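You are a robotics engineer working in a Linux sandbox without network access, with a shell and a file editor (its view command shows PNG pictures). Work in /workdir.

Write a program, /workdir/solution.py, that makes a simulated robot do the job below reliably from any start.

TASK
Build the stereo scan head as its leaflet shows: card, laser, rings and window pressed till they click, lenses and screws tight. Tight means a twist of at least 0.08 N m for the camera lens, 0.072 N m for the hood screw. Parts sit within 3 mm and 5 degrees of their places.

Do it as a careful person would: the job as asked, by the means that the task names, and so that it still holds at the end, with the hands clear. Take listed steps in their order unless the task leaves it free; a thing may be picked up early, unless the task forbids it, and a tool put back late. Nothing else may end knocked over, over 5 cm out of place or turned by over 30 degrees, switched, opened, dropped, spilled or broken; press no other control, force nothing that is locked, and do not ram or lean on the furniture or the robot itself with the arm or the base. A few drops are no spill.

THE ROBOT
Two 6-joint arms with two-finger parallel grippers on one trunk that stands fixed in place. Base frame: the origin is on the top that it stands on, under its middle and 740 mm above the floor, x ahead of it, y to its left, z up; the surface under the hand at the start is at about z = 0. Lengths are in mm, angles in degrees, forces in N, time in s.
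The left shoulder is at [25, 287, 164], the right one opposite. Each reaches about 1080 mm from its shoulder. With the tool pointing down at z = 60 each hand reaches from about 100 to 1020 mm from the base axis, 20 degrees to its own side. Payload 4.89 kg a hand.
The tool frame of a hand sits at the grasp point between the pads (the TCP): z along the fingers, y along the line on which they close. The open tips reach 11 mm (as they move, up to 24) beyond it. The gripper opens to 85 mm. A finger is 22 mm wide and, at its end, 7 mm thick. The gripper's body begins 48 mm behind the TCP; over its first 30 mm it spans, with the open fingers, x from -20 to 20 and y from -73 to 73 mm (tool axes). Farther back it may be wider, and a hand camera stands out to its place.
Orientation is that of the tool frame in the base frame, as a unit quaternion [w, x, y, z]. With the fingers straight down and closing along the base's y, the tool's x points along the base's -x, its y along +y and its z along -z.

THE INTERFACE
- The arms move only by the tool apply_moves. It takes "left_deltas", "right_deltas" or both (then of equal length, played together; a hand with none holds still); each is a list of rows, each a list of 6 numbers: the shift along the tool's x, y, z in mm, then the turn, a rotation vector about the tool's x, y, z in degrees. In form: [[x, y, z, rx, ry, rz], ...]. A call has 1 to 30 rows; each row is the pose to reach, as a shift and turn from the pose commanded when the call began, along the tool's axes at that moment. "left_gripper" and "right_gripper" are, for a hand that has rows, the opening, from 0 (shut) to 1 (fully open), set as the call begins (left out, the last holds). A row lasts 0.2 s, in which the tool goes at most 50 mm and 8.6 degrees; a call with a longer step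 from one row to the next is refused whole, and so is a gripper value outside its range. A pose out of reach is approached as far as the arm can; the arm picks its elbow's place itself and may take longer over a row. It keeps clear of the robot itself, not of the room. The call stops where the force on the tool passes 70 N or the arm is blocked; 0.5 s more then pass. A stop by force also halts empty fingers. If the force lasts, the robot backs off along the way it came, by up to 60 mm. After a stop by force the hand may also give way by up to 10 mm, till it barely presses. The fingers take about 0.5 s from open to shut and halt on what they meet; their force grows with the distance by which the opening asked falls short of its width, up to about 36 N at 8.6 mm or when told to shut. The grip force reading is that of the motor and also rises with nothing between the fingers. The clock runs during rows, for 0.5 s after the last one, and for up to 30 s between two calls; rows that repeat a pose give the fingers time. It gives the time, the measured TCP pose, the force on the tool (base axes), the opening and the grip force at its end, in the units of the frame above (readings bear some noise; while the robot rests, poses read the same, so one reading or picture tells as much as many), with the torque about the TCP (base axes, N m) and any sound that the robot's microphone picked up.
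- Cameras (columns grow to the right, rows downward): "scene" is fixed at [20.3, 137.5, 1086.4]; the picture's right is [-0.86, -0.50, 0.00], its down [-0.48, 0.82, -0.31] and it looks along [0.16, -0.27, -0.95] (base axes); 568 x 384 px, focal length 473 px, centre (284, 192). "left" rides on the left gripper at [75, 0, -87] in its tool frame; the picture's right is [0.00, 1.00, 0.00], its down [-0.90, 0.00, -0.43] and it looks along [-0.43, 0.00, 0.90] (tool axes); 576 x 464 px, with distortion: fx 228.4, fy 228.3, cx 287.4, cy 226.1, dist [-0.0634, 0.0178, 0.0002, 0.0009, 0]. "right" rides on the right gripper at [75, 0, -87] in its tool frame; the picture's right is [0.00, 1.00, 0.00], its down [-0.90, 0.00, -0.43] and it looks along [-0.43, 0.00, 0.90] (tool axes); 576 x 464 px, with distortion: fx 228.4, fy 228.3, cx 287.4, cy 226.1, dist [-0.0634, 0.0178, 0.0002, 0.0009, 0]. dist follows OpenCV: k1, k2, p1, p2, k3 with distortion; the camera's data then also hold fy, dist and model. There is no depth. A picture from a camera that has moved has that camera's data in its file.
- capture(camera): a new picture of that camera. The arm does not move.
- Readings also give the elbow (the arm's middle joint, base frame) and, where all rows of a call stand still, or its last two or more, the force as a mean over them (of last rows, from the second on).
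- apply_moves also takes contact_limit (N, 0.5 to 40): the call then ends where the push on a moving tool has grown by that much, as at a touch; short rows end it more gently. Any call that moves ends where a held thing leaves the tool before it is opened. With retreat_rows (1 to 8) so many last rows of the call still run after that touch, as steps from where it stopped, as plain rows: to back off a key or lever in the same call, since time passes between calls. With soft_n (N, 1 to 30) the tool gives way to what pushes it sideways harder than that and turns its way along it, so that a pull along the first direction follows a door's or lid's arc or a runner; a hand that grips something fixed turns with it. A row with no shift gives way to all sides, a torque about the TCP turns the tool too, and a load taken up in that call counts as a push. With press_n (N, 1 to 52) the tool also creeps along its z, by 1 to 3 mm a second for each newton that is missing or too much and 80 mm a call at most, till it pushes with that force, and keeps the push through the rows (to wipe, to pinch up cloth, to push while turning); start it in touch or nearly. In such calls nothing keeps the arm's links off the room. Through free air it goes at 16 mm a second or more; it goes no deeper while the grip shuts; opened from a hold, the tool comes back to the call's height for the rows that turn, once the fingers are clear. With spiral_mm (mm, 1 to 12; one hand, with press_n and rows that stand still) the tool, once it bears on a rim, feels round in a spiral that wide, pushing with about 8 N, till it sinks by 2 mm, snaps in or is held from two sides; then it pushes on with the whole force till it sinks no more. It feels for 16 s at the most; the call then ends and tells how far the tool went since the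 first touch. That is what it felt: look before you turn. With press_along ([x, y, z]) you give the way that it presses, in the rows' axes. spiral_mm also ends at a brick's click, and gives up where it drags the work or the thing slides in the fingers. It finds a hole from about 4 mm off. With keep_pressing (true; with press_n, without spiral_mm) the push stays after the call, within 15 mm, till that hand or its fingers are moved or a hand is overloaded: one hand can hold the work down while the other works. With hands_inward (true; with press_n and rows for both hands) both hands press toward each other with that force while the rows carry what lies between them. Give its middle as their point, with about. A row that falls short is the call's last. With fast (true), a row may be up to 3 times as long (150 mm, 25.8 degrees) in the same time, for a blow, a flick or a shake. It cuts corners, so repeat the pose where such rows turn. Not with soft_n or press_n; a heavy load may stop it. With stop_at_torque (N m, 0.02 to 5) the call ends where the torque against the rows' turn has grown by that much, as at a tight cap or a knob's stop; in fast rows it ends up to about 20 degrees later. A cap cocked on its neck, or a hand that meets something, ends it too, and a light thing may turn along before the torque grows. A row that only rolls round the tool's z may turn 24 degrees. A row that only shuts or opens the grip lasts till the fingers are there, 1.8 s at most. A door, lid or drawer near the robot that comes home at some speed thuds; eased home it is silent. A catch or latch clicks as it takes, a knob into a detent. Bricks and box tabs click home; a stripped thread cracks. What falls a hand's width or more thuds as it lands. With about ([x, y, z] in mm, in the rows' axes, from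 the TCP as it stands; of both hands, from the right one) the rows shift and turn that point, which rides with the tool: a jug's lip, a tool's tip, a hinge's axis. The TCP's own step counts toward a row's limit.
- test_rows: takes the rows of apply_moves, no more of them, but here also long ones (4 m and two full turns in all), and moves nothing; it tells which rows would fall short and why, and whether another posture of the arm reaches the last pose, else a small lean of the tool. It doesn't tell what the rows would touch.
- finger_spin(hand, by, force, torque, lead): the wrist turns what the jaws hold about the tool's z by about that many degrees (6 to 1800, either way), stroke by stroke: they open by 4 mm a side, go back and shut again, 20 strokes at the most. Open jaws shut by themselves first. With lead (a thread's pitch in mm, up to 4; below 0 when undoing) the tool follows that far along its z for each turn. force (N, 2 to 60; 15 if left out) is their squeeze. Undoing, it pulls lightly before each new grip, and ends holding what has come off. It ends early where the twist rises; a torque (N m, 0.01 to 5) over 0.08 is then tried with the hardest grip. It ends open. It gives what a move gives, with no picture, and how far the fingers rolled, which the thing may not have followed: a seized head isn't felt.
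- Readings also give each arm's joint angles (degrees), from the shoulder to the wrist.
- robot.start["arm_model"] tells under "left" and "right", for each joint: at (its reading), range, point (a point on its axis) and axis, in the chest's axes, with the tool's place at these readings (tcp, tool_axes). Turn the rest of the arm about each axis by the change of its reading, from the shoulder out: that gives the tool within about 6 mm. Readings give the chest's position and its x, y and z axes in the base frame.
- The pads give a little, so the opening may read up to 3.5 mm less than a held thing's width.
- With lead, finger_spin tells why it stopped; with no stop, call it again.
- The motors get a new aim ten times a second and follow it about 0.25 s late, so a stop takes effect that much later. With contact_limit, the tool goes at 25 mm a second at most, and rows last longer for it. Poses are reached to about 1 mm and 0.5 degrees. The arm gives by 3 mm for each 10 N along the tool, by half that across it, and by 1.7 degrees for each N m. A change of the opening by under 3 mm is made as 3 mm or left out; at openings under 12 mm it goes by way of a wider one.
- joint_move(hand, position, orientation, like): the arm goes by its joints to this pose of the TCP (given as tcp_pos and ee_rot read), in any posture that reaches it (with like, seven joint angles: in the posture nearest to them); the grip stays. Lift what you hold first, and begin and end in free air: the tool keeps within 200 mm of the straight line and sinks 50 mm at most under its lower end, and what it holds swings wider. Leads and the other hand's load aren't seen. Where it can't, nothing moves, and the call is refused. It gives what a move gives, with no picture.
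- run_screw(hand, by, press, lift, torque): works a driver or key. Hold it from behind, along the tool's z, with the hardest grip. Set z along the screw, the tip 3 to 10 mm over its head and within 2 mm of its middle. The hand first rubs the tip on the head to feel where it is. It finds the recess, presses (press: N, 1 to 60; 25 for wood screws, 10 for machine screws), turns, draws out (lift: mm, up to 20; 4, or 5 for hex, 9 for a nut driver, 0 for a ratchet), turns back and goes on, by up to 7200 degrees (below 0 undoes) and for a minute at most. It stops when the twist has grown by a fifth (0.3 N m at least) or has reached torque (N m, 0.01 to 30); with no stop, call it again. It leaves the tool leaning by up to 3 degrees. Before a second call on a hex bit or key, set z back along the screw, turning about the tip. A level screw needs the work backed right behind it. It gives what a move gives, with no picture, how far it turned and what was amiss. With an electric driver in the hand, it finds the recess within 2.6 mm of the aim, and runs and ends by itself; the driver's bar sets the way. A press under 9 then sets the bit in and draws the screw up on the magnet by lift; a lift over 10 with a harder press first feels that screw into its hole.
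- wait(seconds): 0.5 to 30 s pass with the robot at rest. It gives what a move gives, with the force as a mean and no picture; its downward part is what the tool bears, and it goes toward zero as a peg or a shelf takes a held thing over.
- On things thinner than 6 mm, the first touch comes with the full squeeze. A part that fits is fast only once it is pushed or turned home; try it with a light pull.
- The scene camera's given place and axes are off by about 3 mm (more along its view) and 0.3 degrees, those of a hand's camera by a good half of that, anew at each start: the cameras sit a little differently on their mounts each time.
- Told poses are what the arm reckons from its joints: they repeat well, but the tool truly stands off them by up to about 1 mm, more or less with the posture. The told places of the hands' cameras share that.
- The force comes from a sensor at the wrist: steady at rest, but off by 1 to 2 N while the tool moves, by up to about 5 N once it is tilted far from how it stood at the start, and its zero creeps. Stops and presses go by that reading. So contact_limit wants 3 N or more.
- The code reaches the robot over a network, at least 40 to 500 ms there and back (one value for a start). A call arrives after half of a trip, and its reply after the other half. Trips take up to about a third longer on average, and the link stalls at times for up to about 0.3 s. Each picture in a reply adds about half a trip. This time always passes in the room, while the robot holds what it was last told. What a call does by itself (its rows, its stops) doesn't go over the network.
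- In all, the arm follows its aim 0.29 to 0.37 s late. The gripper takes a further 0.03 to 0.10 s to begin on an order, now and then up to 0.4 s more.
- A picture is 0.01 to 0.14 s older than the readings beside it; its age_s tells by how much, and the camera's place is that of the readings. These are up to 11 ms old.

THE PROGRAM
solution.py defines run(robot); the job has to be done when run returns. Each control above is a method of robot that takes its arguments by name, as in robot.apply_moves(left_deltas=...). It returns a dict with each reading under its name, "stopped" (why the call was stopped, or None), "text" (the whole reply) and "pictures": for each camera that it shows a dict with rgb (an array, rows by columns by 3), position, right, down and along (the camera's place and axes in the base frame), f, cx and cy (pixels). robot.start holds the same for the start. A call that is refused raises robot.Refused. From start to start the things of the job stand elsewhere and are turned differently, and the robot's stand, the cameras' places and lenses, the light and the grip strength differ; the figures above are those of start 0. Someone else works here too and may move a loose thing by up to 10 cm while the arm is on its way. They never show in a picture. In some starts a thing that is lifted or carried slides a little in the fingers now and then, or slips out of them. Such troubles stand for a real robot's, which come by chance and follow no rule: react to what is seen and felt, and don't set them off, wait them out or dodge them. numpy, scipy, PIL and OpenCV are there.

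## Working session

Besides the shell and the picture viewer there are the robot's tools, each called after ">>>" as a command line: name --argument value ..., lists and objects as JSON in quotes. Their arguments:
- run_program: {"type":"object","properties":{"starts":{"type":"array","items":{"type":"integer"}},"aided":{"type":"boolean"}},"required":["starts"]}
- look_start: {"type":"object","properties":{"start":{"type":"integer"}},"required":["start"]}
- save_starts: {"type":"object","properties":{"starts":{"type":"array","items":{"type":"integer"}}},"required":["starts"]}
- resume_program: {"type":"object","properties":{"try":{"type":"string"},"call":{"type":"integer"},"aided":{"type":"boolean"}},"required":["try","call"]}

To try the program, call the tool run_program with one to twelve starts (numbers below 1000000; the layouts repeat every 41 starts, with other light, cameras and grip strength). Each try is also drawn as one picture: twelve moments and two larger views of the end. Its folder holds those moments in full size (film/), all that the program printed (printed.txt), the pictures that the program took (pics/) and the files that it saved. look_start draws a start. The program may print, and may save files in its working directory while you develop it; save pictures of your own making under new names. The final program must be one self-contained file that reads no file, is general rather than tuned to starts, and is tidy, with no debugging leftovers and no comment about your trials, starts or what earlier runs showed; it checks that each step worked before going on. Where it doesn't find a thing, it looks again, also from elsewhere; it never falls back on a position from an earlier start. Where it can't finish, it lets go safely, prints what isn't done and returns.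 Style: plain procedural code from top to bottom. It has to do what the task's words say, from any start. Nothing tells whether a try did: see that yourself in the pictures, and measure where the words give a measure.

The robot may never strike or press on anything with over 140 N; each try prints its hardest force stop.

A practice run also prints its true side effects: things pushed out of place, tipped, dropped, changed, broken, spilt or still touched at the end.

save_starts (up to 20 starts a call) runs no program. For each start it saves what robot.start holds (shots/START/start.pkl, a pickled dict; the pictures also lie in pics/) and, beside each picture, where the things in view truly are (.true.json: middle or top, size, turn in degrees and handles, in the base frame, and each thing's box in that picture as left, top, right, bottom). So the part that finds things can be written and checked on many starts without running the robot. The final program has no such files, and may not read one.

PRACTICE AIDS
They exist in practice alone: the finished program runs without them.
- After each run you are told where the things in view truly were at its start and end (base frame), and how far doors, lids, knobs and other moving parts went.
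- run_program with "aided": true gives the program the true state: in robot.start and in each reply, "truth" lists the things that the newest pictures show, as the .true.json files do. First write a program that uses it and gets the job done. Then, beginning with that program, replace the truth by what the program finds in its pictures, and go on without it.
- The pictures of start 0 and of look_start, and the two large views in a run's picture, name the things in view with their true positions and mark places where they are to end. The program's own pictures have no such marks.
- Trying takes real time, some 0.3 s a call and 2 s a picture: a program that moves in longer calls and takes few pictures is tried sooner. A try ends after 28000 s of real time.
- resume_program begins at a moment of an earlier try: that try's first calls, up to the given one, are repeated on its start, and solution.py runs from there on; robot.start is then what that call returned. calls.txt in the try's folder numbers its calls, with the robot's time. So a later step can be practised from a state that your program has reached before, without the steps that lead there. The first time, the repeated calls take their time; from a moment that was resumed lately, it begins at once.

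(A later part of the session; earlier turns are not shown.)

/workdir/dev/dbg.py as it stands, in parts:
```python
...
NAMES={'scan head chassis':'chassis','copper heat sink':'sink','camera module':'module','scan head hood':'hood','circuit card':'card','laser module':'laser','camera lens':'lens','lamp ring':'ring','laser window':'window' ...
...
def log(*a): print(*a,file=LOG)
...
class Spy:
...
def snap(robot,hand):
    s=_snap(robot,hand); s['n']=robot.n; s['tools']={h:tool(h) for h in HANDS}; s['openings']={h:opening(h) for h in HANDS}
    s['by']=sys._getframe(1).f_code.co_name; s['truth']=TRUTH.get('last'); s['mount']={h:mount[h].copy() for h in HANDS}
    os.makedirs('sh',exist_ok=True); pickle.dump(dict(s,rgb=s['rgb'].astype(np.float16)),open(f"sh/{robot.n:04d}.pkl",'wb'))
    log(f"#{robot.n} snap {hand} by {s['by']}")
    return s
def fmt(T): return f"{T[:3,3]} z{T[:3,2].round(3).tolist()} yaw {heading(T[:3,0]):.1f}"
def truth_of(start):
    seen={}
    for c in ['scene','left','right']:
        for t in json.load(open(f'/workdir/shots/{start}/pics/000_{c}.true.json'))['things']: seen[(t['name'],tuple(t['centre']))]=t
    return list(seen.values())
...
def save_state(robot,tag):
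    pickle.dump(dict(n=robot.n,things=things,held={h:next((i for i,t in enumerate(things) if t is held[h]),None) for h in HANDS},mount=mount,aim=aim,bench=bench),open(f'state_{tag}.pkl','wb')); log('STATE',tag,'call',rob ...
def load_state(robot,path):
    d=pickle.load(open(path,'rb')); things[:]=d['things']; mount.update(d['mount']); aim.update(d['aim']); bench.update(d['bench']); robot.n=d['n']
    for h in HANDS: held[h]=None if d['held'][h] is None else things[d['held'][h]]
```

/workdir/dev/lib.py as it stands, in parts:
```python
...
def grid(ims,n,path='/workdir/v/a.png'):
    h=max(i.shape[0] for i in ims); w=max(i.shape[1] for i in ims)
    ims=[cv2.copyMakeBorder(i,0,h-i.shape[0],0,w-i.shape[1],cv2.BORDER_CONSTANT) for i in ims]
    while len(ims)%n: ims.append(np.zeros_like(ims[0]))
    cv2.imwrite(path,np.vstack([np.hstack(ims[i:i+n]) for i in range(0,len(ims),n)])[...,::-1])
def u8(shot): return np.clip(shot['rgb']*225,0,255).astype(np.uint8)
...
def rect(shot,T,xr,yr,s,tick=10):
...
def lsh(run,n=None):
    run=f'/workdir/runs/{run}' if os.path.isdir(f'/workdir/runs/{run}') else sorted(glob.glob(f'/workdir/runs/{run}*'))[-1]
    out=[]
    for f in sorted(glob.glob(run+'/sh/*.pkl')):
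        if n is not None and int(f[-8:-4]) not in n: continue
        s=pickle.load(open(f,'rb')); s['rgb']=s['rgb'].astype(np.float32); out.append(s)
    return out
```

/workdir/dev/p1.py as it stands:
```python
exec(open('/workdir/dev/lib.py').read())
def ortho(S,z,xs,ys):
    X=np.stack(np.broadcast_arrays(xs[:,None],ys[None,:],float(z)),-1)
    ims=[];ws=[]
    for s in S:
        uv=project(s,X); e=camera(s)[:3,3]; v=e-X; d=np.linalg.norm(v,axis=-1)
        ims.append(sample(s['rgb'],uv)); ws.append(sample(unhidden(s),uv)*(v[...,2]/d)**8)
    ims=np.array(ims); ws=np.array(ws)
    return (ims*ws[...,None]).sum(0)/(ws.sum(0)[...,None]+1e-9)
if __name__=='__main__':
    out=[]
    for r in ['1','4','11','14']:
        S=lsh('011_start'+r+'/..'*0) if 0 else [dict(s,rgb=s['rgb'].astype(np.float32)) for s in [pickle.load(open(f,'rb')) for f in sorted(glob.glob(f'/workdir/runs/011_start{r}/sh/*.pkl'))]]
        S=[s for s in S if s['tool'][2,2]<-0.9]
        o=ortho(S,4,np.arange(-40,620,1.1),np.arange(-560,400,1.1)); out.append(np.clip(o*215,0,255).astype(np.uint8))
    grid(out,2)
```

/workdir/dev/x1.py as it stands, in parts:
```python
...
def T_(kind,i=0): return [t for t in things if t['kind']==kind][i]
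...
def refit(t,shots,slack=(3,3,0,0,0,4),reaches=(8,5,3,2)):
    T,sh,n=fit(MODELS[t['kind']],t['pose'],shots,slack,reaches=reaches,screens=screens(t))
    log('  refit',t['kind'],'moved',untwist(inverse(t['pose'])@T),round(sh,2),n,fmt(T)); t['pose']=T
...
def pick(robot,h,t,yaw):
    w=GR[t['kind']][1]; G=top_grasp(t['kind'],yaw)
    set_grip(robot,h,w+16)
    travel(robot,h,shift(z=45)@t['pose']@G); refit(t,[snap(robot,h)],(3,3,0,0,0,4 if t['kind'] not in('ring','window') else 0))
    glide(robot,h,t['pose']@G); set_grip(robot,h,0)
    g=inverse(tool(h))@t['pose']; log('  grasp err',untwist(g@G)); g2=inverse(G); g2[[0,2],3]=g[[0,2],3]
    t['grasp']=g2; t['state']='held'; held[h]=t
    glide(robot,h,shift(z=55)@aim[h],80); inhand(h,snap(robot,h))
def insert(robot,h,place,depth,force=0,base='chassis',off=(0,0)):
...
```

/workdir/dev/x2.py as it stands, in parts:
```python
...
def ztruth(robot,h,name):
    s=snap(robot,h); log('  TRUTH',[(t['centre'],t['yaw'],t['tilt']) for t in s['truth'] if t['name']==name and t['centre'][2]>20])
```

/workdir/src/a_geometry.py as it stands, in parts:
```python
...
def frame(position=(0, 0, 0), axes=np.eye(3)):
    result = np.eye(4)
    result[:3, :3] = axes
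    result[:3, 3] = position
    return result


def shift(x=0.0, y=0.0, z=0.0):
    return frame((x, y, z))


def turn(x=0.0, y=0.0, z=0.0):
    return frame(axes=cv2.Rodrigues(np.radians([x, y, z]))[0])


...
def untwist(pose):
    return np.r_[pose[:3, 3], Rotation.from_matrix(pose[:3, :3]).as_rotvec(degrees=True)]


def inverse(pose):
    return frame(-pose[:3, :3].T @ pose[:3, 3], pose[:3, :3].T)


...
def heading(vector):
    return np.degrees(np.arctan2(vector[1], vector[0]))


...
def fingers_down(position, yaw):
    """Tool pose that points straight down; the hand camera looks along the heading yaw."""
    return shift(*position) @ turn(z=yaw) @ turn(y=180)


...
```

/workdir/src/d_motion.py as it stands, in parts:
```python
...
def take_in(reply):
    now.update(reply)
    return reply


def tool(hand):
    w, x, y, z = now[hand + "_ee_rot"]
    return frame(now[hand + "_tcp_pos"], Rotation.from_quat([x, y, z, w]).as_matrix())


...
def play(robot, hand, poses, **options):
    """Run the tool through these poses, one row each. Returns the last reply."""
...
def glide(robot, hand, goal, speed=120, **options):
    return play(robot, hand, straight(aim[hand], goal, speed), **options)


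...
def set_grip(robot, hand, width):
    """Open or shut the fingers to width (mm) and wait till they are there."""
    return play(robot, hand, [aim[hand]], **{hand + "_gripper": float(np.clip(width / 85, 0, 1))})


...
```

```bash
cd /workdir; cat > solution.py <<'E'
exec(open('/workdir/dev/dbg.py').read()); exec(open('/workdir/dev/x1.py').read()); exec(open('/workdir/dev/x2.py').read())
def run(robot):
    robot=Spy(robot); take_in(robot.start); load_state(robot,'/workdir/runs/018_start8/state_lensin.pkl'); robot.n=449
    h='left'; aim[h]=tool(h)
    def tr(): ztruth(robot,h,'camera lens'); ztruth(robot,h,'scan head hood')
    r=take_in(robot.finger_spin(hand=h,by=720,force=15,torque=0.06,lead=0.5)); aim[h]=tool(h); tr()
    P=frame(tool(h)[:3,3],fingers_down((0,0,0),heading(-tool(h)[:3,0]))[:3,:3]); log(fmt(P))
    save_state(robot,'lensseat')
    for T in (0.1,0.15,0.2,0.3,0.5):
        glide(robot,h,P@turn(z=-30)); set_grip(robot,h,0)
        r=play(robot,h,[aim[h]]*5,press_n=15); log('  W0',r[h+'_wrist_torque'])
        aim[h]=tool(h)
        r=play(robot,h,[aim[h]@turn(z=a) for a in np.arange(2,61,2)],stop_at_torque=T,press_n=15); log('  TORQUE',T,r[h+'_wrist_torque'],r[h+'_ft_force'],untwist(inverse(P)@tool(h)),r['stopped'])
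        set_grip(robot,h,40); aim[h]=tool(h); tr()
E
```

```text
(no output)
```

>>> resume_program --try "018_start8" --call 449 --aided true

```text
start 8: the program ran to its end; ended at 1014 s after 38 calls; force stops 0; side effects: none; picture: runs/019_start8/film.png
truly, at the start (base frame, mm): scan head chassis middle [320.0, -96.0, 23.0], turned -91.0 degrees; copper heat sink middle [88.0, -236.0, 17.0], turned 144.0 degrees; camera module middle [248.0, 71.0, 18.0], turned -16.0 degrees; camera module middle [191.0, -19.0, 18.0], turned 64.0 degrees; scan head hood middle [405.0, -100.0, 25.0], turned -87.0 degrees; circuit card middle [435.0, -304.0, 22.0], turned -89.0 degrees; laser module middle [500.0, -240.0, 10.0], turned 157.0 degrees; camera lens middle [279.0, -256.0, 13.0], turned 112.0 degrees; camera lens middle [116.0, -101.0, 13.0], turned -50.0 degrees; hood screw middle [526.0, -360.0, 3.0], turned -134.0 degrees; lamp ring middle [535.0, 195.0, 6.0], turned -47.0 degrees; hood screw middle [511.0, -300.0, 3.0], turned -179.0 degrees; lamp ring middle [128.0, 69.0, 6.0], turned 146.0 degrees; laser window middle [246.0, -193.0, 8.0], turned -149.0 degrees; scan head leaflet middle [642.0, -100.0, 133.0], turned -90.0 degrees; cross screwdriver middle [496.0, -64.0, 15.0], turned -82.0 degrees
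truly, at the end (base frame, mm): scan head chassis middle [325.0, -95.0, 23.0], turned -94.0 degrees; camera module middle [329.0, -27.0, 24.0], turned -94.0 degrees; camera module middle [320.0, -163.0, 24.0], turned -5.0 degrees; scan head hood middle [325.0, -95.0, 31.0], turned -94.0 degrees; laser module middle [320.0, -115.0, 27.0], turned -97.0 degrees; camera lens middle [320.0, -163.0, 58.0], turned 83.0 degrees; camera lens middle [116.0, -101.0, 13.0], turned -50.0 degrees; hood screw middle [526.0, -360.0, 3.0], turned -134.0 degrees; lamp ring middle [535.0, 195.0, 6.0], turned -47.0 degrees; hood screw middle [318.0, -199.0, 40.0], turned -141.0 degrees; lamp ring middle [128.0, 69.0, 6.0], turned 146.0 degrees; laser window middle [246.0, -193.0, 8.0], turned -149.0 degrees; card and screw holder middle [411.0, -304.0, 8.0], turned -89.0 degrees; cross screwdriver middle [496.0, -64.0, 15.0], turned -82.0 degrees; scan head leaflet middle [642.0, -100.0, 133.0], turned -90.0 degrees; thumb screw middle [323.0, 222.0, 39.0], turned -90.0 degrees
```

```bash
cd /workdir; dev/lg 019 400 | grep -v snap
```

```text
#450 966.8 finger_spin {'hand': 'left', 'by': 720, 'force': 15, 'torque': 0.06, 'lead': 0.5} l:[319.7, -163.0, 89.4] F[-0.5, 0.3, -0.3] w40.4  | fingers rolled: 325.0 | strokes: 4 | stopped: the twist at the wrist rose to the torque asked for STOP:the twist at the wrist rose to the torque asked for
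  TRUTH [([319.0, -162.0, 58.0], 98.0, 0)]
  TRUTH [([323.0, -94.0, 31.0], -93.0, 0)]
[ 319.7 -163.    89.4] z[-0.0, -0.0, -1.0] yaw 64.0
STATE lensseat call 452
#453 969.1 {'left': 4} l:[319.7, -162.9, 89.2] F[-0.4, -0.2, -0.3] w40.4  
#454 970.3 {'left': 1, 'left_gripper': 0.0} l:[319.8, -163.0, 89.4] F[0.3, -0.4, -0.1] w26.8  
#455 972.2 {'left': 5, 'press_n': 15} l:[319.6, -163.5, 89.1] F[-1.9, 2.8, 12.7] w26.8  
  W0 [0.06, -0.1, -0.09]
#456 973.4 {'left': 30, 'stop_at_torque': 0.1, 'press_n': 15} l:[319.4, -163.5, 89.2] F[-0.8, 0.4, 1.1] w26.8 stopped in row 3 (left hand): the torque grew by the amount asked; the commanded pose is now the measured one 
  TORQUE 0.1 [0.02, 0.0, -0.13] [-0.8, 0.4, 1.1] [ -0.58  -0.05   0.2   -0.16   0.04 -28.42] stopped in row 3 (left hand): the torque grew by the amount asked; the commanded pose is now the measured one
#457 974.7 {'left': 1, 'left_gripper': 0.47058823529411764} l:[319.4, -163.5, 89.1] F[-0.5, -0.4, -0.4] w40.4  
  TRUTH [([319.0, -162.0, 58.0], 96.0, 0)]
  TRUTH [([323.0, -94.0, 31.0], -93.0, 0)]
#460 976.3 {'left': 1} l:[319.4, -163.5, 89.1] F[-0.4, -0.2, 0.0] w40.4  
#461 977.6 {'left': 1, 'left_gripper': 0.0} l:[319.1, -163.5, 89.3] F[-0.5, -0.2, 0.3] w26.8  
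#462 979.4 {'left': 5, 'press_n': 15} l:[319.4, -163.5, 89.1] F[-3.5, 0.7, 15.6] w26.8  
  W0 [0.09, 0.07, -0.06]
#463 980.9 {'left': 30, 'stop_at_torque': 0.15, 'press_n': 15} l:[319.6, -163.6, 89.3] F[-1.0, -0.2, 0.4] w26.8 stopped in row 3 (left hand): the torque grew by the amount asked; the commanded pose is now the measured one 
  TORQUE 0.15 [-0.03, -0.05, -0.03] [-1.0, -0.2, 0.4] [ -0.58   0.17   0.1   -0.13  -0.22 -26.15] stopped in row 3 (left hand): the torque grew by the amount asked; the commanded pose is now the measured one
#464 982.1 {'left': 1, 'left_gripper': 0.47058823529411764} l:[319.5, -163.6, 89.2] F[-0.3, -0.3, -0.6] w40.4  
  TRUTH [([320.0, -163.0, 58.0], 92.0, 0)]
  TRUTH [([323.0, -94.0, 31.0], -93.0, 0)]
#467 983.8 {'left': 1} l:[320.0, -162.7, 89.2] F[-0.4, -0.2, -0.4] w40.4  
#468 985.0 {'left': 1, 'left_gripper': 0.0} l:[320.0, -162.7, 89.3] F[-0.4, 0.4, 0.0] w26.8  
#469 986.9 {'left': 5, 'press_n': 15} l:[319.8, -163.4, 89.1] F[-2.2, 3.0, 13.3] w26.8  
  W0 [0.03, -0.01, -0.02]
#470 989.5 {'left': 30, 'stop_at_torque': 0.2, 'press_n': 15} l:[319.4, -163.5, 89.0] F[-1.3, 0.1, 0.8] w26.8 stopped in row 6 (left hand): the torque grew by the amount asked; the commanded pose is now the measured one 
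  TORQUE 0.2 [-0.06, -0.05, -0.04] [-1.3, 0.1, 0.8] [ -0.58  -0.05   0.4   -0.06   0.1  -22.02] stopped in row 6 (left hand): the torque grew by the amount asked; the commanded pose is now the measured one
#471 991.2 {'left': 1, 'left_gripper': 0.47058823529411764} l:[319.4, -163.5, 89.0] F[-0.6, 0.0, -0.6] w40.4  
  TRUTH [([320.0, -163.0, 58.0], 85.0, 0)]
  TRUTH [([323.0, -94.0, 31.0], -93.0, 0)]
#474 993.0 {'left': 1} l:[319.8, -162.2, 89.0] F[-0.4, -0.2, -0.5] w40.4  
#475 994.2 {'left': 1, 'left_gripper': 0.0} l:[319.7, -162.2, 89.2] F[-1.1, 0.1, -0.1] w26.4  
#476 996.0 {'left': 5, 'press_n': 15} l:[319.9, -162.6, 89.0] F[-2.9, 3.0, 13.0] w26.4  
  W0 [0.11, 0.0, 0.01]
#477 997.4 {'left': 30, 'stop_at_torque': 0.3, 'press_n': 15} l:[319.6, -162.7, 89.0] F[-0.9, -0.2, 1.4] w26.8 stopped in row 3 (left hand): the torque grew by the amount asked; the commanded pose is now the measured one 
  TORQUE 0.3 [0.0, -0.04, -0.02] [-0.9, -0.2, 1.4] [  0.23  -0.22   0.4    0.16  -0.04 -27.77] stopped in row 3 (left hand): the torque grew by the amount asked; the commanded pose is now the measured one
#478 998.6 {'left': 1, 'left_gripper': 0.47058823529411764} l:[319.6, -162.7, 88.9] F[-0.3, -0.2, -0.2] w40.4  
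  TRUTH [([320.0, -163.0, 58.0], 85.0, 0)]
  TRUTH [([323.0, -95.0, 31.0], -93.0, 0)]
#481 1000.3 {'left': 1} l:[319.6, -162.7, 88.9] F[-1.0, -0.4, 0.1] w40.4  
#482 1001.6 {'left': 1, 'left_gripper': 0.0} l:[319.6, -162.7, 89.4] F[-1.0, 0.0, -0.1] w26.4  
#483 1003.4 {'left': 5, 'press_n': 15} l:[319.8, -163.3, 89.2] F[-2.8, 3.4, 13.5] w26.4  
  W0 [0.09, -0.04, -0.01]
#484 1012.2 {'left': 30, 'stop_at_torque': 0.5, 'press_n': 15} l:[319.5, -164.2, 83.6] F[-1.3, 0.3, 0.9] w26.8 stopped in row 26 (left hand): the torque grew by the amount asked; the commanded pose is now the measured one 
  TORQUE 0.5 [0.0, -0.12, 0.1] [-1.3, 0.3, 0.9] [-1.17  0.35  5.8  -0.06  0.1  19.24] stopped in row 26 (left hand): the torque grew by the amount asked; the commanded pose is now the measured one
#485 1013.5 {'left': 1, 'left_gripper': 0.47058823529411764} l:[319.4, -164.2, 83.6] F[-0.8, -0.4, -0.2] w40.4  
  TRUTH [([320.0, -163.0, 58.0], 83.0, 0)]
  TRUTH [([325.0, -95.0, 31.0], -94.0, 0)]
```

```bash
cd /workdir
cat > solution.py <<'E'
exec(open('/workdir/dev/dbg.py').read()); exec(open('/workdir/dev/x1.py').read()); exec(open('/workdir/dev/x2.py').read())
def run(robot):
    robot=Spy(robot); take_in(robot.start); load_state(robot,'/workdir/runs/019_start8/state_lensseat.pkl')
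    h='left'; aim[h]=tool(h); t=held[h]; held[h]=None; t['state']='fitted'; t['pose']=T_('hood')['pose']@shift(CAMERA_X,0,31.5)
    glide(robot,h,shift(z=50)@aim[h]); refit(T_('hood'),[snap(robot,h)])
    T_('chassis')['pose']=T_('hood')['pose']@shift(z=-6)
    r=T_('ring',1); r['pose']=shift(128,69,0)
    pick(robot,h,r,0); insert(robot,h,shift(CAMERA_X,0,HOOD_TOP)@turn(z=90),32,25,base='hood'); ztruth(robot,h,'lamp ring')
    r=T_('window'); r['pose']=shift(246,-193,0)@turn(z=-90)
    pick(robot,h,r,0); insert(robot,h,shift(*LASER_AT,HOOD_TOP)@turn(z=0),7,25,base='hood'); ztruth(robot,h,'laser window')
E
```

```text
(no output)
```

>>> resume_program --try "019_start8" --call 452 --aided true

```text
start 8: the program ran to its end; ended at 1039 s after 45 calls; force stops 0; side effects: none; picture: runs/020_start8/film.png
truly, at the start (base frame, mm): scan head chassis middle [320.0, -96.0, 23.0], turned -91.0 degrees; copper heat sink middle [88.0, -236.0, 17.0], turned 144.0 degrees; camera module middle [248.0, 71.0, 18.0], turned -16.0 degrees; camera module middle [191.0, -19.0, 18.0], turned 64.0 degrees; scan head hood middle [405.0, -100.0, 25.0], turned -87.0 degrees; circuit card middle [435.0, -304.0, 22.0], turned -89.0 degrees; laser module middle [500.0, -240.0, 10.0], turned 157.0 degrees; camera lens middle [279.0, -256.0, 13.0], turned 112.0 degrees; camera lens middle [116.0, -101.0, 13.0], turned -50.0 degrees; hood screw middle [526.0, -360.0, 3.0], turned -134.0 degrees; lamp ring middle [535.0, 195.0, 6.0], turned -47.0 degrees; hood screw middle [511.0, -300.0, 3.0], turned -179.0 degrees; lamp ring middle [128.0, 69.0, 6.0], turned 146.0 degrees; laser window middle [246.0, -193.0, 8.0], turned -149.0 degrees; scan head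 leaflet middle [642.0, -100.0, 133.0], turned -90.0 degrees; cross screwdriver middle [496.0, -64.0, 15.0], turned -82.0 degrees
truly, at the end (base frame, mm): scan head chassis middle [326.0, -97.0, 23.0], turned -93.0 degrees; camera module middle [329.0, -29.0, 24.0], turned -93.0 degrees; scan head hood middle [326.0, -96.0, 31.0], turned -93.0 degrees; camera lens middle [322.0, -165.0, 58.0], turned 96.0 degrees; camera lens middle [116.0, -101.0, 13.0], turned -50.0 degrees; lamp ring middle [535.0, 195.0, 6.0], turned -47.0 degrees; lamp ring middle [322.0, -164.0, 55.0], turned 142.0 degrees; laser window middle [321.0, -116.0, 57.0], turned -151.0 degrees; cross screwdriver middle [496.0, -64.0, 15.0], turned -82.0 degrees; card and screw holder middle [411.0, -304.0, 8.0], turned -89.0 degrees; scan head leaflet middle [642.0, -100.0, 133.0], turned -90.0 degrees; thumb screw middle [323.0, 222.0, 39.0], turned -90.0 degrees; green heel post middle [261.0, 222.0, 37.0], turned -90.0 degrees; clamp holder middle [323.0, 250.0, 12.0], turned -90.0 degrees; thumb screw middle [323.0, 278.0, 39.0], turned -90.0 degrees; green heel post middle [261.0, 278.0, 37.0], turned -90.0 degrees
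```

```bash
cd /workdir; dev/lg 020 400 | grep -v snap
```

```text
#453 968.9 {'left': 3} l:[319.6, -163.0, 139.3] F[-0.1, -0.4, -0.3] w40.4  
  refit hood moved [-0.23  1.78  0.    0.    0.   -1.3 ] 0.95 237 [322.98 -94.66   6.02] z[0.0, 0.0, 1.0] yaw -93.1
#455 970.7 {'left': 1, 'left_gripper': 0.8} l:[319.7, -163.2, 139.3] F[0.1, -0.1, -0.6] w68.4  
#456 975.3 {'left': 19} l:[127.8, 68.2, 67.0] F[-0.5, -0.1, -0.5] w68.4  
  refit ring moved [ 0.57 -0.3   0.    0.    0.    0.  ] 0.74 150 [128.57  68.7    0.  ] z[0.0, 0.0, 1.0] yaw 0.0
#458 976.9 {'left': 2} l:[128.0, 68.9, 22.0] F[-0.6, -0.1, 0.0] w68.4  
#459 978.8 {'left': 1, 'left_gripper': 0.0} l:[127.9, 69.0, 22.1] F[-0.6, -0.1, 0.1] w51.6  
  grasp err [-0.67 -0.3  -0.2  -0.23 -0.    0.11]
#460 980.4 {'left': 4} l:[127.9, 68.5, 76.8] F[-0.6, 0.0, -1.4] w51.6  
  inhand ring [-0.61 -0.09  0.41  0.   -0.57  0.01] [-1.5 -0.1 22.5] 0.74 122
#462 983.6 {'left': 10} l:[319.5, -162.2, 138.7] F[-0.4, -0.1, -0.8] w51.6  
  inhand ring [-0.41 -0.14  0.46  0.05  0.03  0.02] [-1.07 -0.16 22.57] 0.66 117
  refit hood moved [-0.41 -0.01  0.    0.    0.   -0.13] 0.97 260 [322.99 -94.25   6.02] z[0.0, 0.0, 1.0] yaw -93.2
#464 984.9 {'left': 1} l:[318.2, -161.9, 115.6] F[-0.2, 0.2, -0.5] w51.6  
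#465 986.4 {'left': 3} l:[318.3, -162.0, 105.7] F[-0.4, -0.3, -0.4] w51.6  
  err [-0.18  0.1  34.28]
#467 991.2 {'left': 18, 'contact_limit': 4} l:[318.6, -161.9, 72.4] F[-0.2, -0.8, 0.6] w51.6 stopped in row 18 (left hand) TOUCH
  err [0.12 0.2  0.98]
  err [ 0.42 -0.3  -0.42]
#470 995.8 wait {'seconds': 0.5} l:[318.9, -162.4, 71.0] F[-5.0, 3.3, 24.8] w51.6 r:[429.3, -515.9, 466.8] F[2.2, 1.7, -0.4] w37.2  
#472 997.8 {'left': 1, 'left_gripper': 0.6823529411764706} l:[318.6, -162.5, 71.9] F[-0.9, -0.8, 1.9] w58.4  
#473 999.2 {'left': 3} l:[318.7, -161.8, 110.7] F[-0.8, 0.1, -0.5] w58.8  
  refit hood moved [-2.13  0.21  0.    0.    0.   -0.26] 0.55 240 [323.32 -92.13   6.02] z[0.0, 0.0, 1.0] yaw -93.5
  refit ring moved [-0.01  0.06 -1.69  0.    0.    0.  ] 0.18 77 [ 319.16 -159.95   47.64] z[0.0, 0.0, 1.0] yaw -3.5
  TRUTH [([319.0, -164.0, 55.0], 142.0, 0)]
#476 1001.1 {'left': 1, 'left_gripper': 0.49411764705882355} l:[318.8, -161.9, 110.6] F[-0.5, -0.2, -0.2] w41.6  
#477 1006.7 {'right': 23} r:[-220.6, -737.6, 595.1] F[1.8, 1.2, -0.4] w37.2  
#478 1011.0 {'left': 17} l:[245.6, -192.7, 71.0] F[-0.4, -0.2, -0.2] w41.6  
  refit window moved [-0.01 -0.48  0.    0.    0.    0.  ] 0.92 90 [ 245.52 -192.99    0.  ] z[0.0, 0.0, 1.0] yaw -90.0
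#480 1012.5 {'left': 2} l:[244.8, -192.7, 29.0] F[-0.9, 1.0, 5.4] w41.6  
#481 1014.5 {'left': 1, 'left_gripper': 0.0} l:[245.0, -192.2, 27.2] F[-0.5, 0.5, 0.1] w26.8  
  grasp err [-0.8   0.51  0.16  0.   -0.32  0.16]
#482 1016.1 {'left': 4} l:[245.4, -192.2, 82.3] F[-0.4, -0.7, -1.0] w26.8  
  inhand window [-0.09  0.06  0.09  0.   -0.05 -0.01] [-1.06  0.06 27.29] 0.85 49
#484 1018.5 {'left': 6} l:[318.6, -110.3, 117.5] F[-0.5, -0.1, -0.9] w26.8  
  inhand window [-0.    0.01 -0.15  0.01 -0.03 -0.  ] [-0.97  0.01 27.04] 0.94 49
  refit hood moved [0.4  0.05 0.   0.   0.   0.2 ] 0.6 220 [323.35 -92.54   6.02] z[0.0, 0.0, 1.0] yaw -93.3
#486 1019.8 {'left': 1} l:[318.4, -111.4, 95.6] F[-0.6, -0.6, -0.3] w26.8  
#487 1021.1 {'left': 2} l:[318.6, -111.3, 85.2] F[0.0, -0.5, 0.4] w26.8  
  err [0.34 0.02 8.68]
#489 1022.9 {'left': 6, 'contact_limit': 4} l:[318.4, -111.2, 82.1] F[-0.8, -0.5, 0.2] w26.8 stopped in row 4 (left hand) TOUCH
  err [0.14 0.12 5.58]
  err [ 2.54 -4.48 -2.72]
#492 1035.2 wait {'seconds': 0.5} l:[320.8, -115.8, 73.8] F[-0.7, -0.1, -0.9] w26.8 r:[-220.3, -737.7, 595.3] F[2.0, 0.9, 0.0] w37.2  
#494 1036.8 {'left': 1, 'left_gripper': 0.3764705882352941} l:[320.8, -115.8, 73.7] F[-0.8, 0.1, 0.0] w31.6  
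#495 1038.2 {'left': 3} l:[320.6, -115.5, 124.4] F[-0.6, -0.4, -0.9] w32.0  
  refit hood moved [-0.36 -0.26  0.    0.    0.   -0.17] 0.57 204 [323.11 -92.16   6.02] z[0.0, 0.0, 1.0] yaw -93.5
  refit window moved [ 0.05 -0.04  3.27  0.    0.   -0.  ] 0.14 90 [ 317.86 -111.93   52.59] z[0.0, 0.0, 1.0] yaw -93.5
  TRUTH [([321.0, -116.0, 57.0], -151.0, 0)]
```

```bash
cd /workdir; grep -E "press_n" runs/020_start8/log.txt | cut -c1-420; python - <<'E'
exec(open('/workdir/dev/lib.py').read())
S=lsh('020'); print([s['n'] for s in S])
S=[s for s in S if s['n'] in (463,471,474,485,493,496)]
grid([cv2.resize(u8(s)[80:380,130:450],None,fx=1.6,fy=1.6) for s in S],3)
for s in S: print([ (t['name'],t['centre'],t['yaw'],t['tilt']) for t in s['truth'] if t['name'] in('scan head hood','lamp ring','laser window')])
E
```

```text
#469 994.6 apply_moves {'left_deltas': 10, 'press_n': 25} l:[318.9, -162.4, 71.0] F[-4.9, 3.3, 24.6] w51.6 left_mean force: [-4.27, 4.08, 21.52] | right_mean force: [2.2, 1.69, -0.34] | heard: snap 
#491 1034.0 apply_moves {'left_deltas': 3, 'press_n': 25, 'spiral_mm': 3} l:[320.8, -115.8, 73.8] F[-0.8, 0.1, 1.1] w26.8 left_mean force: [-1.28, -0.39, 7.72] | right_mean force: [1.97, 0.97, -0.04] | the left tool went since the first touch: [2.3, -4.5, -8.4] | heard: snap | stopped in row 3 (left hand): it sank and bears again, or is held from two sides; the commanded pose is now the measured one STOP:stopped in r
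[454, 457, 461, 463, 466, 468, 471, 474, 475, 479, 483, 485, 488, 490, 493, 496, 497]
[('scan head hood', [323.0, -94.0, 31.0], -93.0, 0), ('lamp ring', [535.0, 195.0, 6.0], -47.0, 0), ('lamp ring', [320.0, -162.0, 123.0], 143.0, 0), ('laser window', [246.0, -193.0, 8.0], -149.0, 0)]
[('scan head hood', [323.0, -94.0, 30.0], -93.0, 0), ('lamp ring', [535.0, 195.0, 6.0], -47.0, 0), ('lamp ring', [319.0, -162.0, 55.0], 142.0, 0), ('laser window', [246.0, -193.0, 8.0], -149.0, 0)]
[('scan head hood', [323.0, -97.0, 31.0], -93.0, 0), ('lamp ring', [535.0, 195.0, 6.0], -47.0, 0), ('lamp ring', [319.0, -164.0, 55.0], 142.0, 0), ('laser window', [246.0, -193.0, 8.0], -149.0, 0)]
[('scan head hood', [323.0, -97.0, 31.0], -93.0, 0), ('lamp ring', [535.0, 195.0, 6.0], -47.0, 0), ('lamp ring', [319.0, -164.0, 55.0], 142.0, 0), ('laser window', [319.0, -110.0, 98.0], -152.0, 1)]
[('scan head hood', [326.0, -96.0, 31.0], -93.0, 0), ('lamp ring', [535.0, 195.0, 6.0], -47.0, 0), ('lamp ring', [322.0, -164.0, 55.0], 142.0, 0), ('laser window', [321.0, -116.0, 57.0], -150.0, 0)]
[('scan head hood', [326.0, -96.0, 31.0], -93.0, 0), ('lamp ring', [535.0, 195.0, 6.0], -47.0, 0), ('lamp ring', [322.0, -164.0, 55.0], 142.0, 0), ('laser window', [321.0, -116.0, 57.0], -151.0, 0)]
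```

View /workdir/v/a.png

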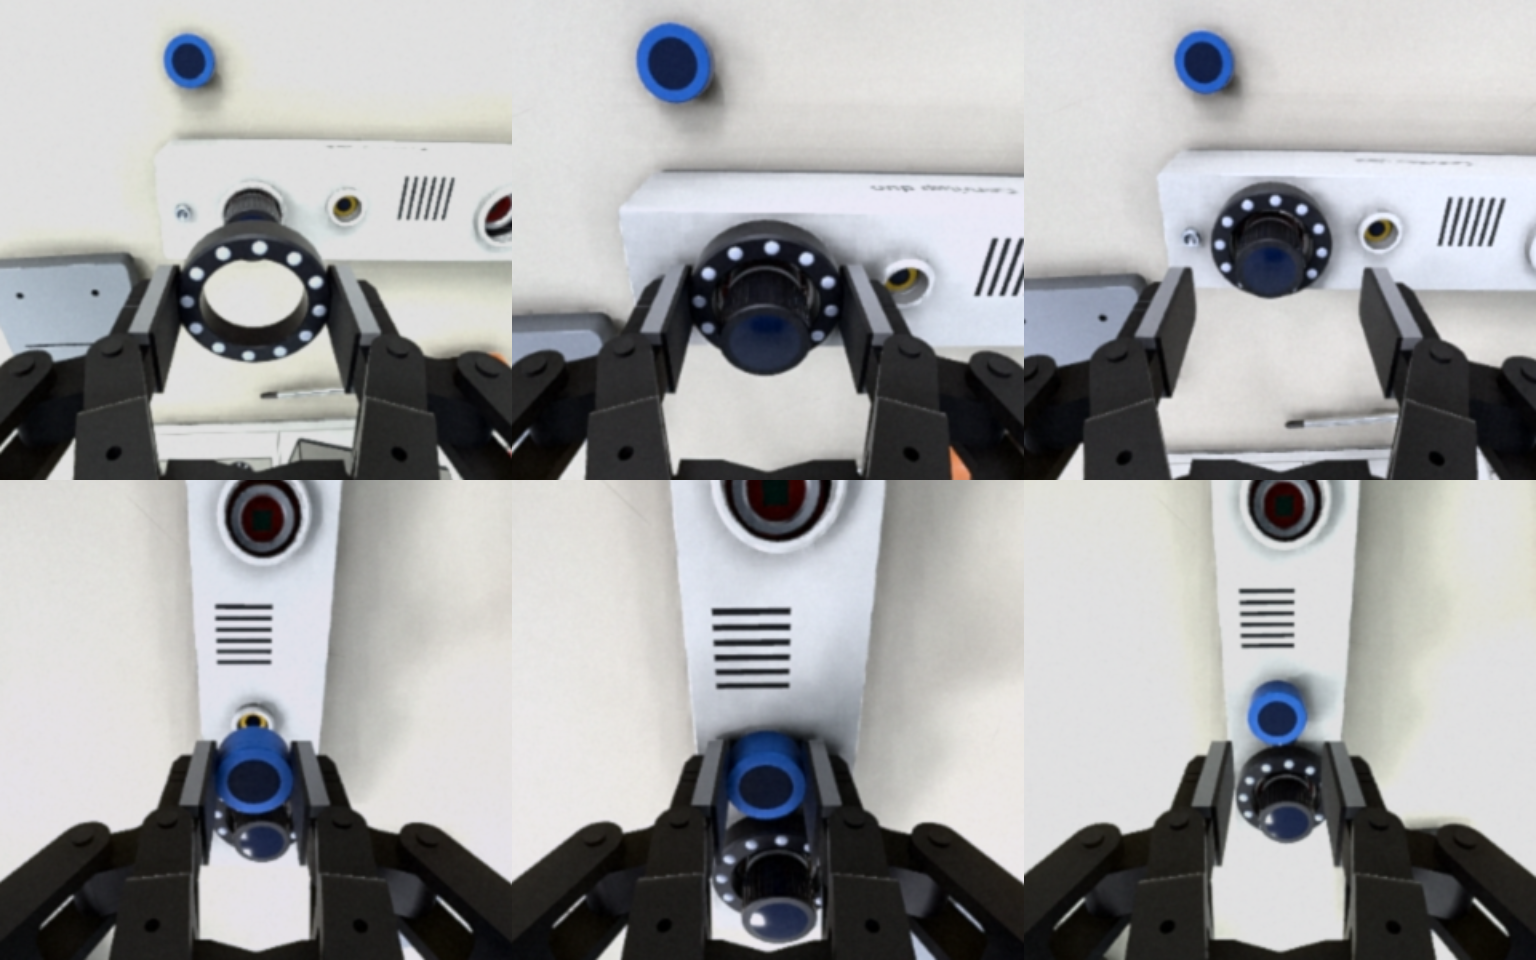

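```bash
cd /workdir
python - <<'E'
exec(open('/workdir/dev/dbg.py').read())
import collections
names=collections.Counter()
for k in range(20):
    T=truth_of(k); z=set()
    for t in T:
        if t['name'] in NAMES: z.add(t['foot_top_z'][0])
        else: names[t['name']]+=1
    c=[t for t in T if t['name']=='circuit card']; h=[t for t in T if 'screw holder' in t['name']]
    ch=[t for t in T if 'chassis' in t['name']]; lf=[t for t in T if 'leaflet' in t['name']]
    print(k,sorted(z),[ (t['yaw']) for t in c+h],[(t['centre'][:2],t['yaw']) for t in ch+lf])
print(names)
S=lsh('008'); print([(s['n'],s['by']) for s in S][:60])
E
rm -f log.txt
```

```text
0 [-1.0, 0.0, 4.0] [-68.0] [([253.0, -59.0], -92.0), ([589.0, -84.0], -94.0)]
1 [-3.0, -1.0, 0.0, 4.0] [-59.0] [([188.0, -75.0], 174.0), ([592.0, -56.0], -91.0)]
2 [-1.0, 0.0, 4.0] [-61.0] [([274.0, -80.0], -86.0), ([596.0, -133.0], -89.0), ([517.0, -815.0], -90.0)]
3 [-1.0, 0.0, 4.0] [-69.0] [([271.0, 11.0], 90.0), ([587.0, -52.0], -90.0)]
4 [-1.0, 0.0, 4.0] [-99.0, -99.0] [([264.0, -53.0], -90.0), ([574.0, -53.0], -91.0), ([592.0, 520.0], -90.0)]
5 [-4.0, -1.0, 0.0, 4.0] [-94.0, -94.0] [([258.0, -50.0], -90.0), ([580.0, 43.0], -89.0)]
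6 [-1.0, 0.0, 4.0] [-105.0, -105.0] [([267.0, -60.0], -95.0), ([581.0, -93.0], -94.0), ([517.0, -765.0], -90.0)]
7 [-4.0, -1.0, 0.0, 4.0] [-77.0] [([176.0, -68.0], 1.0), ([596.0, -77.0], -89.0)]
8 [-4.0, -3.0, -1.0, 0.0, 4.0] [-89.0] [([320.0, -96.0], -91.0), ([642.0, -100.0], -90.0)]
9 [-1.0, 0.0, 4.0] [-96.0, -96.0] [([252.0, -26.0], -92.0), ([591.0, -33.0], -89.0)]
10 [-4.0, -1.0, 0.0, 4.0] [-80.0, -80.0] [([308.0, -124.0], -85.0), ([638.0, -42.0], -90.0)]
11 [-4.0, -1.0, 0.0, 4.0] [-101.0, -101.0] [([178.0, -189.0], 123.0), ([647.0, -112.0], -89.0)]
12 [-1.0, 0.0, 4.0] [-62.0, -62.0] [([248.0, -47.0], -93.0), ([591.0, 1.0], -89.0), ([591.0, 520.0], -90.0)]
13 [-4.0, -1.0, 0.0, 4.0] [-91.0] [([218.0, -374.0], 92.0), ([632.0, -223.0], -92.0)]
14 [-4.0, -1.0, 0.0, 4.0] [-95.0] [([423.0, -443.0], -2.0), ([635.0, -133.0], -88.0)]
15 [-4.0, -1.0, 0.0, 4.0] [-99.0, -99.0] [([263.0, -43.0], -89.0), ([591.0, -42.0], -89.0)]
16 [-4.0, -1.0, 0.0, 4.0] [-73.0] [([102.0, -151.0], -173.0), ([588.0, -20.0], -88.0)]
17 [-4.0, -1.0, 0.0, 4.0] [-59.0] [([300.0, -153.0], -91.0), ([642.0, -150.0], -90.0)]
18 [-4.0, -1.0, 0.0, 4.0] [-80.0, -80.0] [([308.0, -100.0], -90.0), ([644.0, -62.0], -89.0)]
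19 [-4.0, -1.0, 0.0, 4.0] [-81.0, -81.0] [([189.0, -148.0], -80.0), ([648.0, -108.0], -91.0)]
Counter({'scan head leaflet': 20, 'target tower': 14, 'roller': 6, 'turntable leaflet': 2, 'set-up leaflet': 2, 'clamp strap': 1})
[(112, 'pick_side'), (117, 'pick_side'), (121, 'handover'), (122, 'handover'), (125, 'handover'), (127, 'handover'), (128, 'handover'), (130, 'handover'), (133, 'handover'), (134, 'handover'), (137, 'insert'), (140, 'insert'), (142, 'insert'), (145, 'insert'), (148, 'insert'), (153, 'pick'), (157, 'pick'), (159, 'insert'), (162, 'insert'), (164, 'insert'), (166, 'insert'), (169, 'insert')]
```

```bash
cd /workdir; python - <<'E'
exec(open('/workdir/dev/lib.py').read())
out=[]
for r in ['007','006','005']:
  for s in lsh(r):
    if not s.get('truth') or s['by']!='pick': continue
    mount.update(s['mount'])
    for t in s['truth']:
        if t['name']=='camera module' and np.linalg.norm(np.array(t['centre'][:2])-s['tool'][:2,3])<10 and t['centre'][2]<20:
            out.append(rect(s,shift(t['centre'][0],t['centre'][1],33)@turn(z=t['yaw']),(-25,25),(-25,25),9,0))
  if len(out)>=2: break
S=lsh('020',[490]); s=S[0]; mount.update(s['mount'])
out.append(rect(s,shift(327,-29,38)@turn(z=-93),(-25,25),(-25,25),9,0))
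S=[s for s in lsh('011_start4') if s['tool'][2,2]>-0.9]
grid(out,3)
print(len(out)); 
E
ls v
```

```text
1
a.png
b.png
s0.png
s6.png
```

View /workdir/v/a.png

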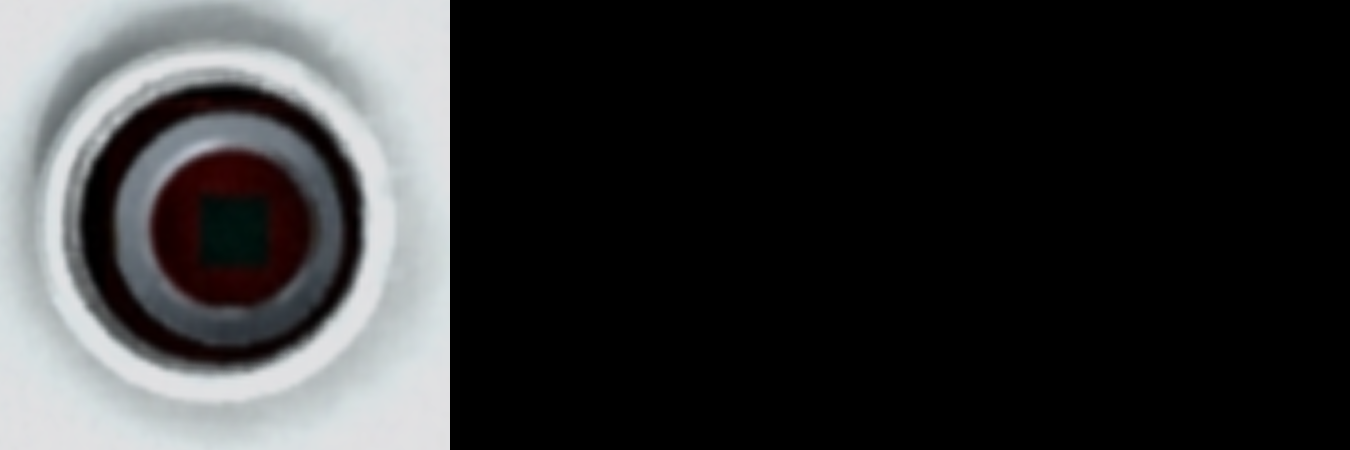

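```bash
cd /workdir; python dev/p1.py
```

```text
(no output)
```

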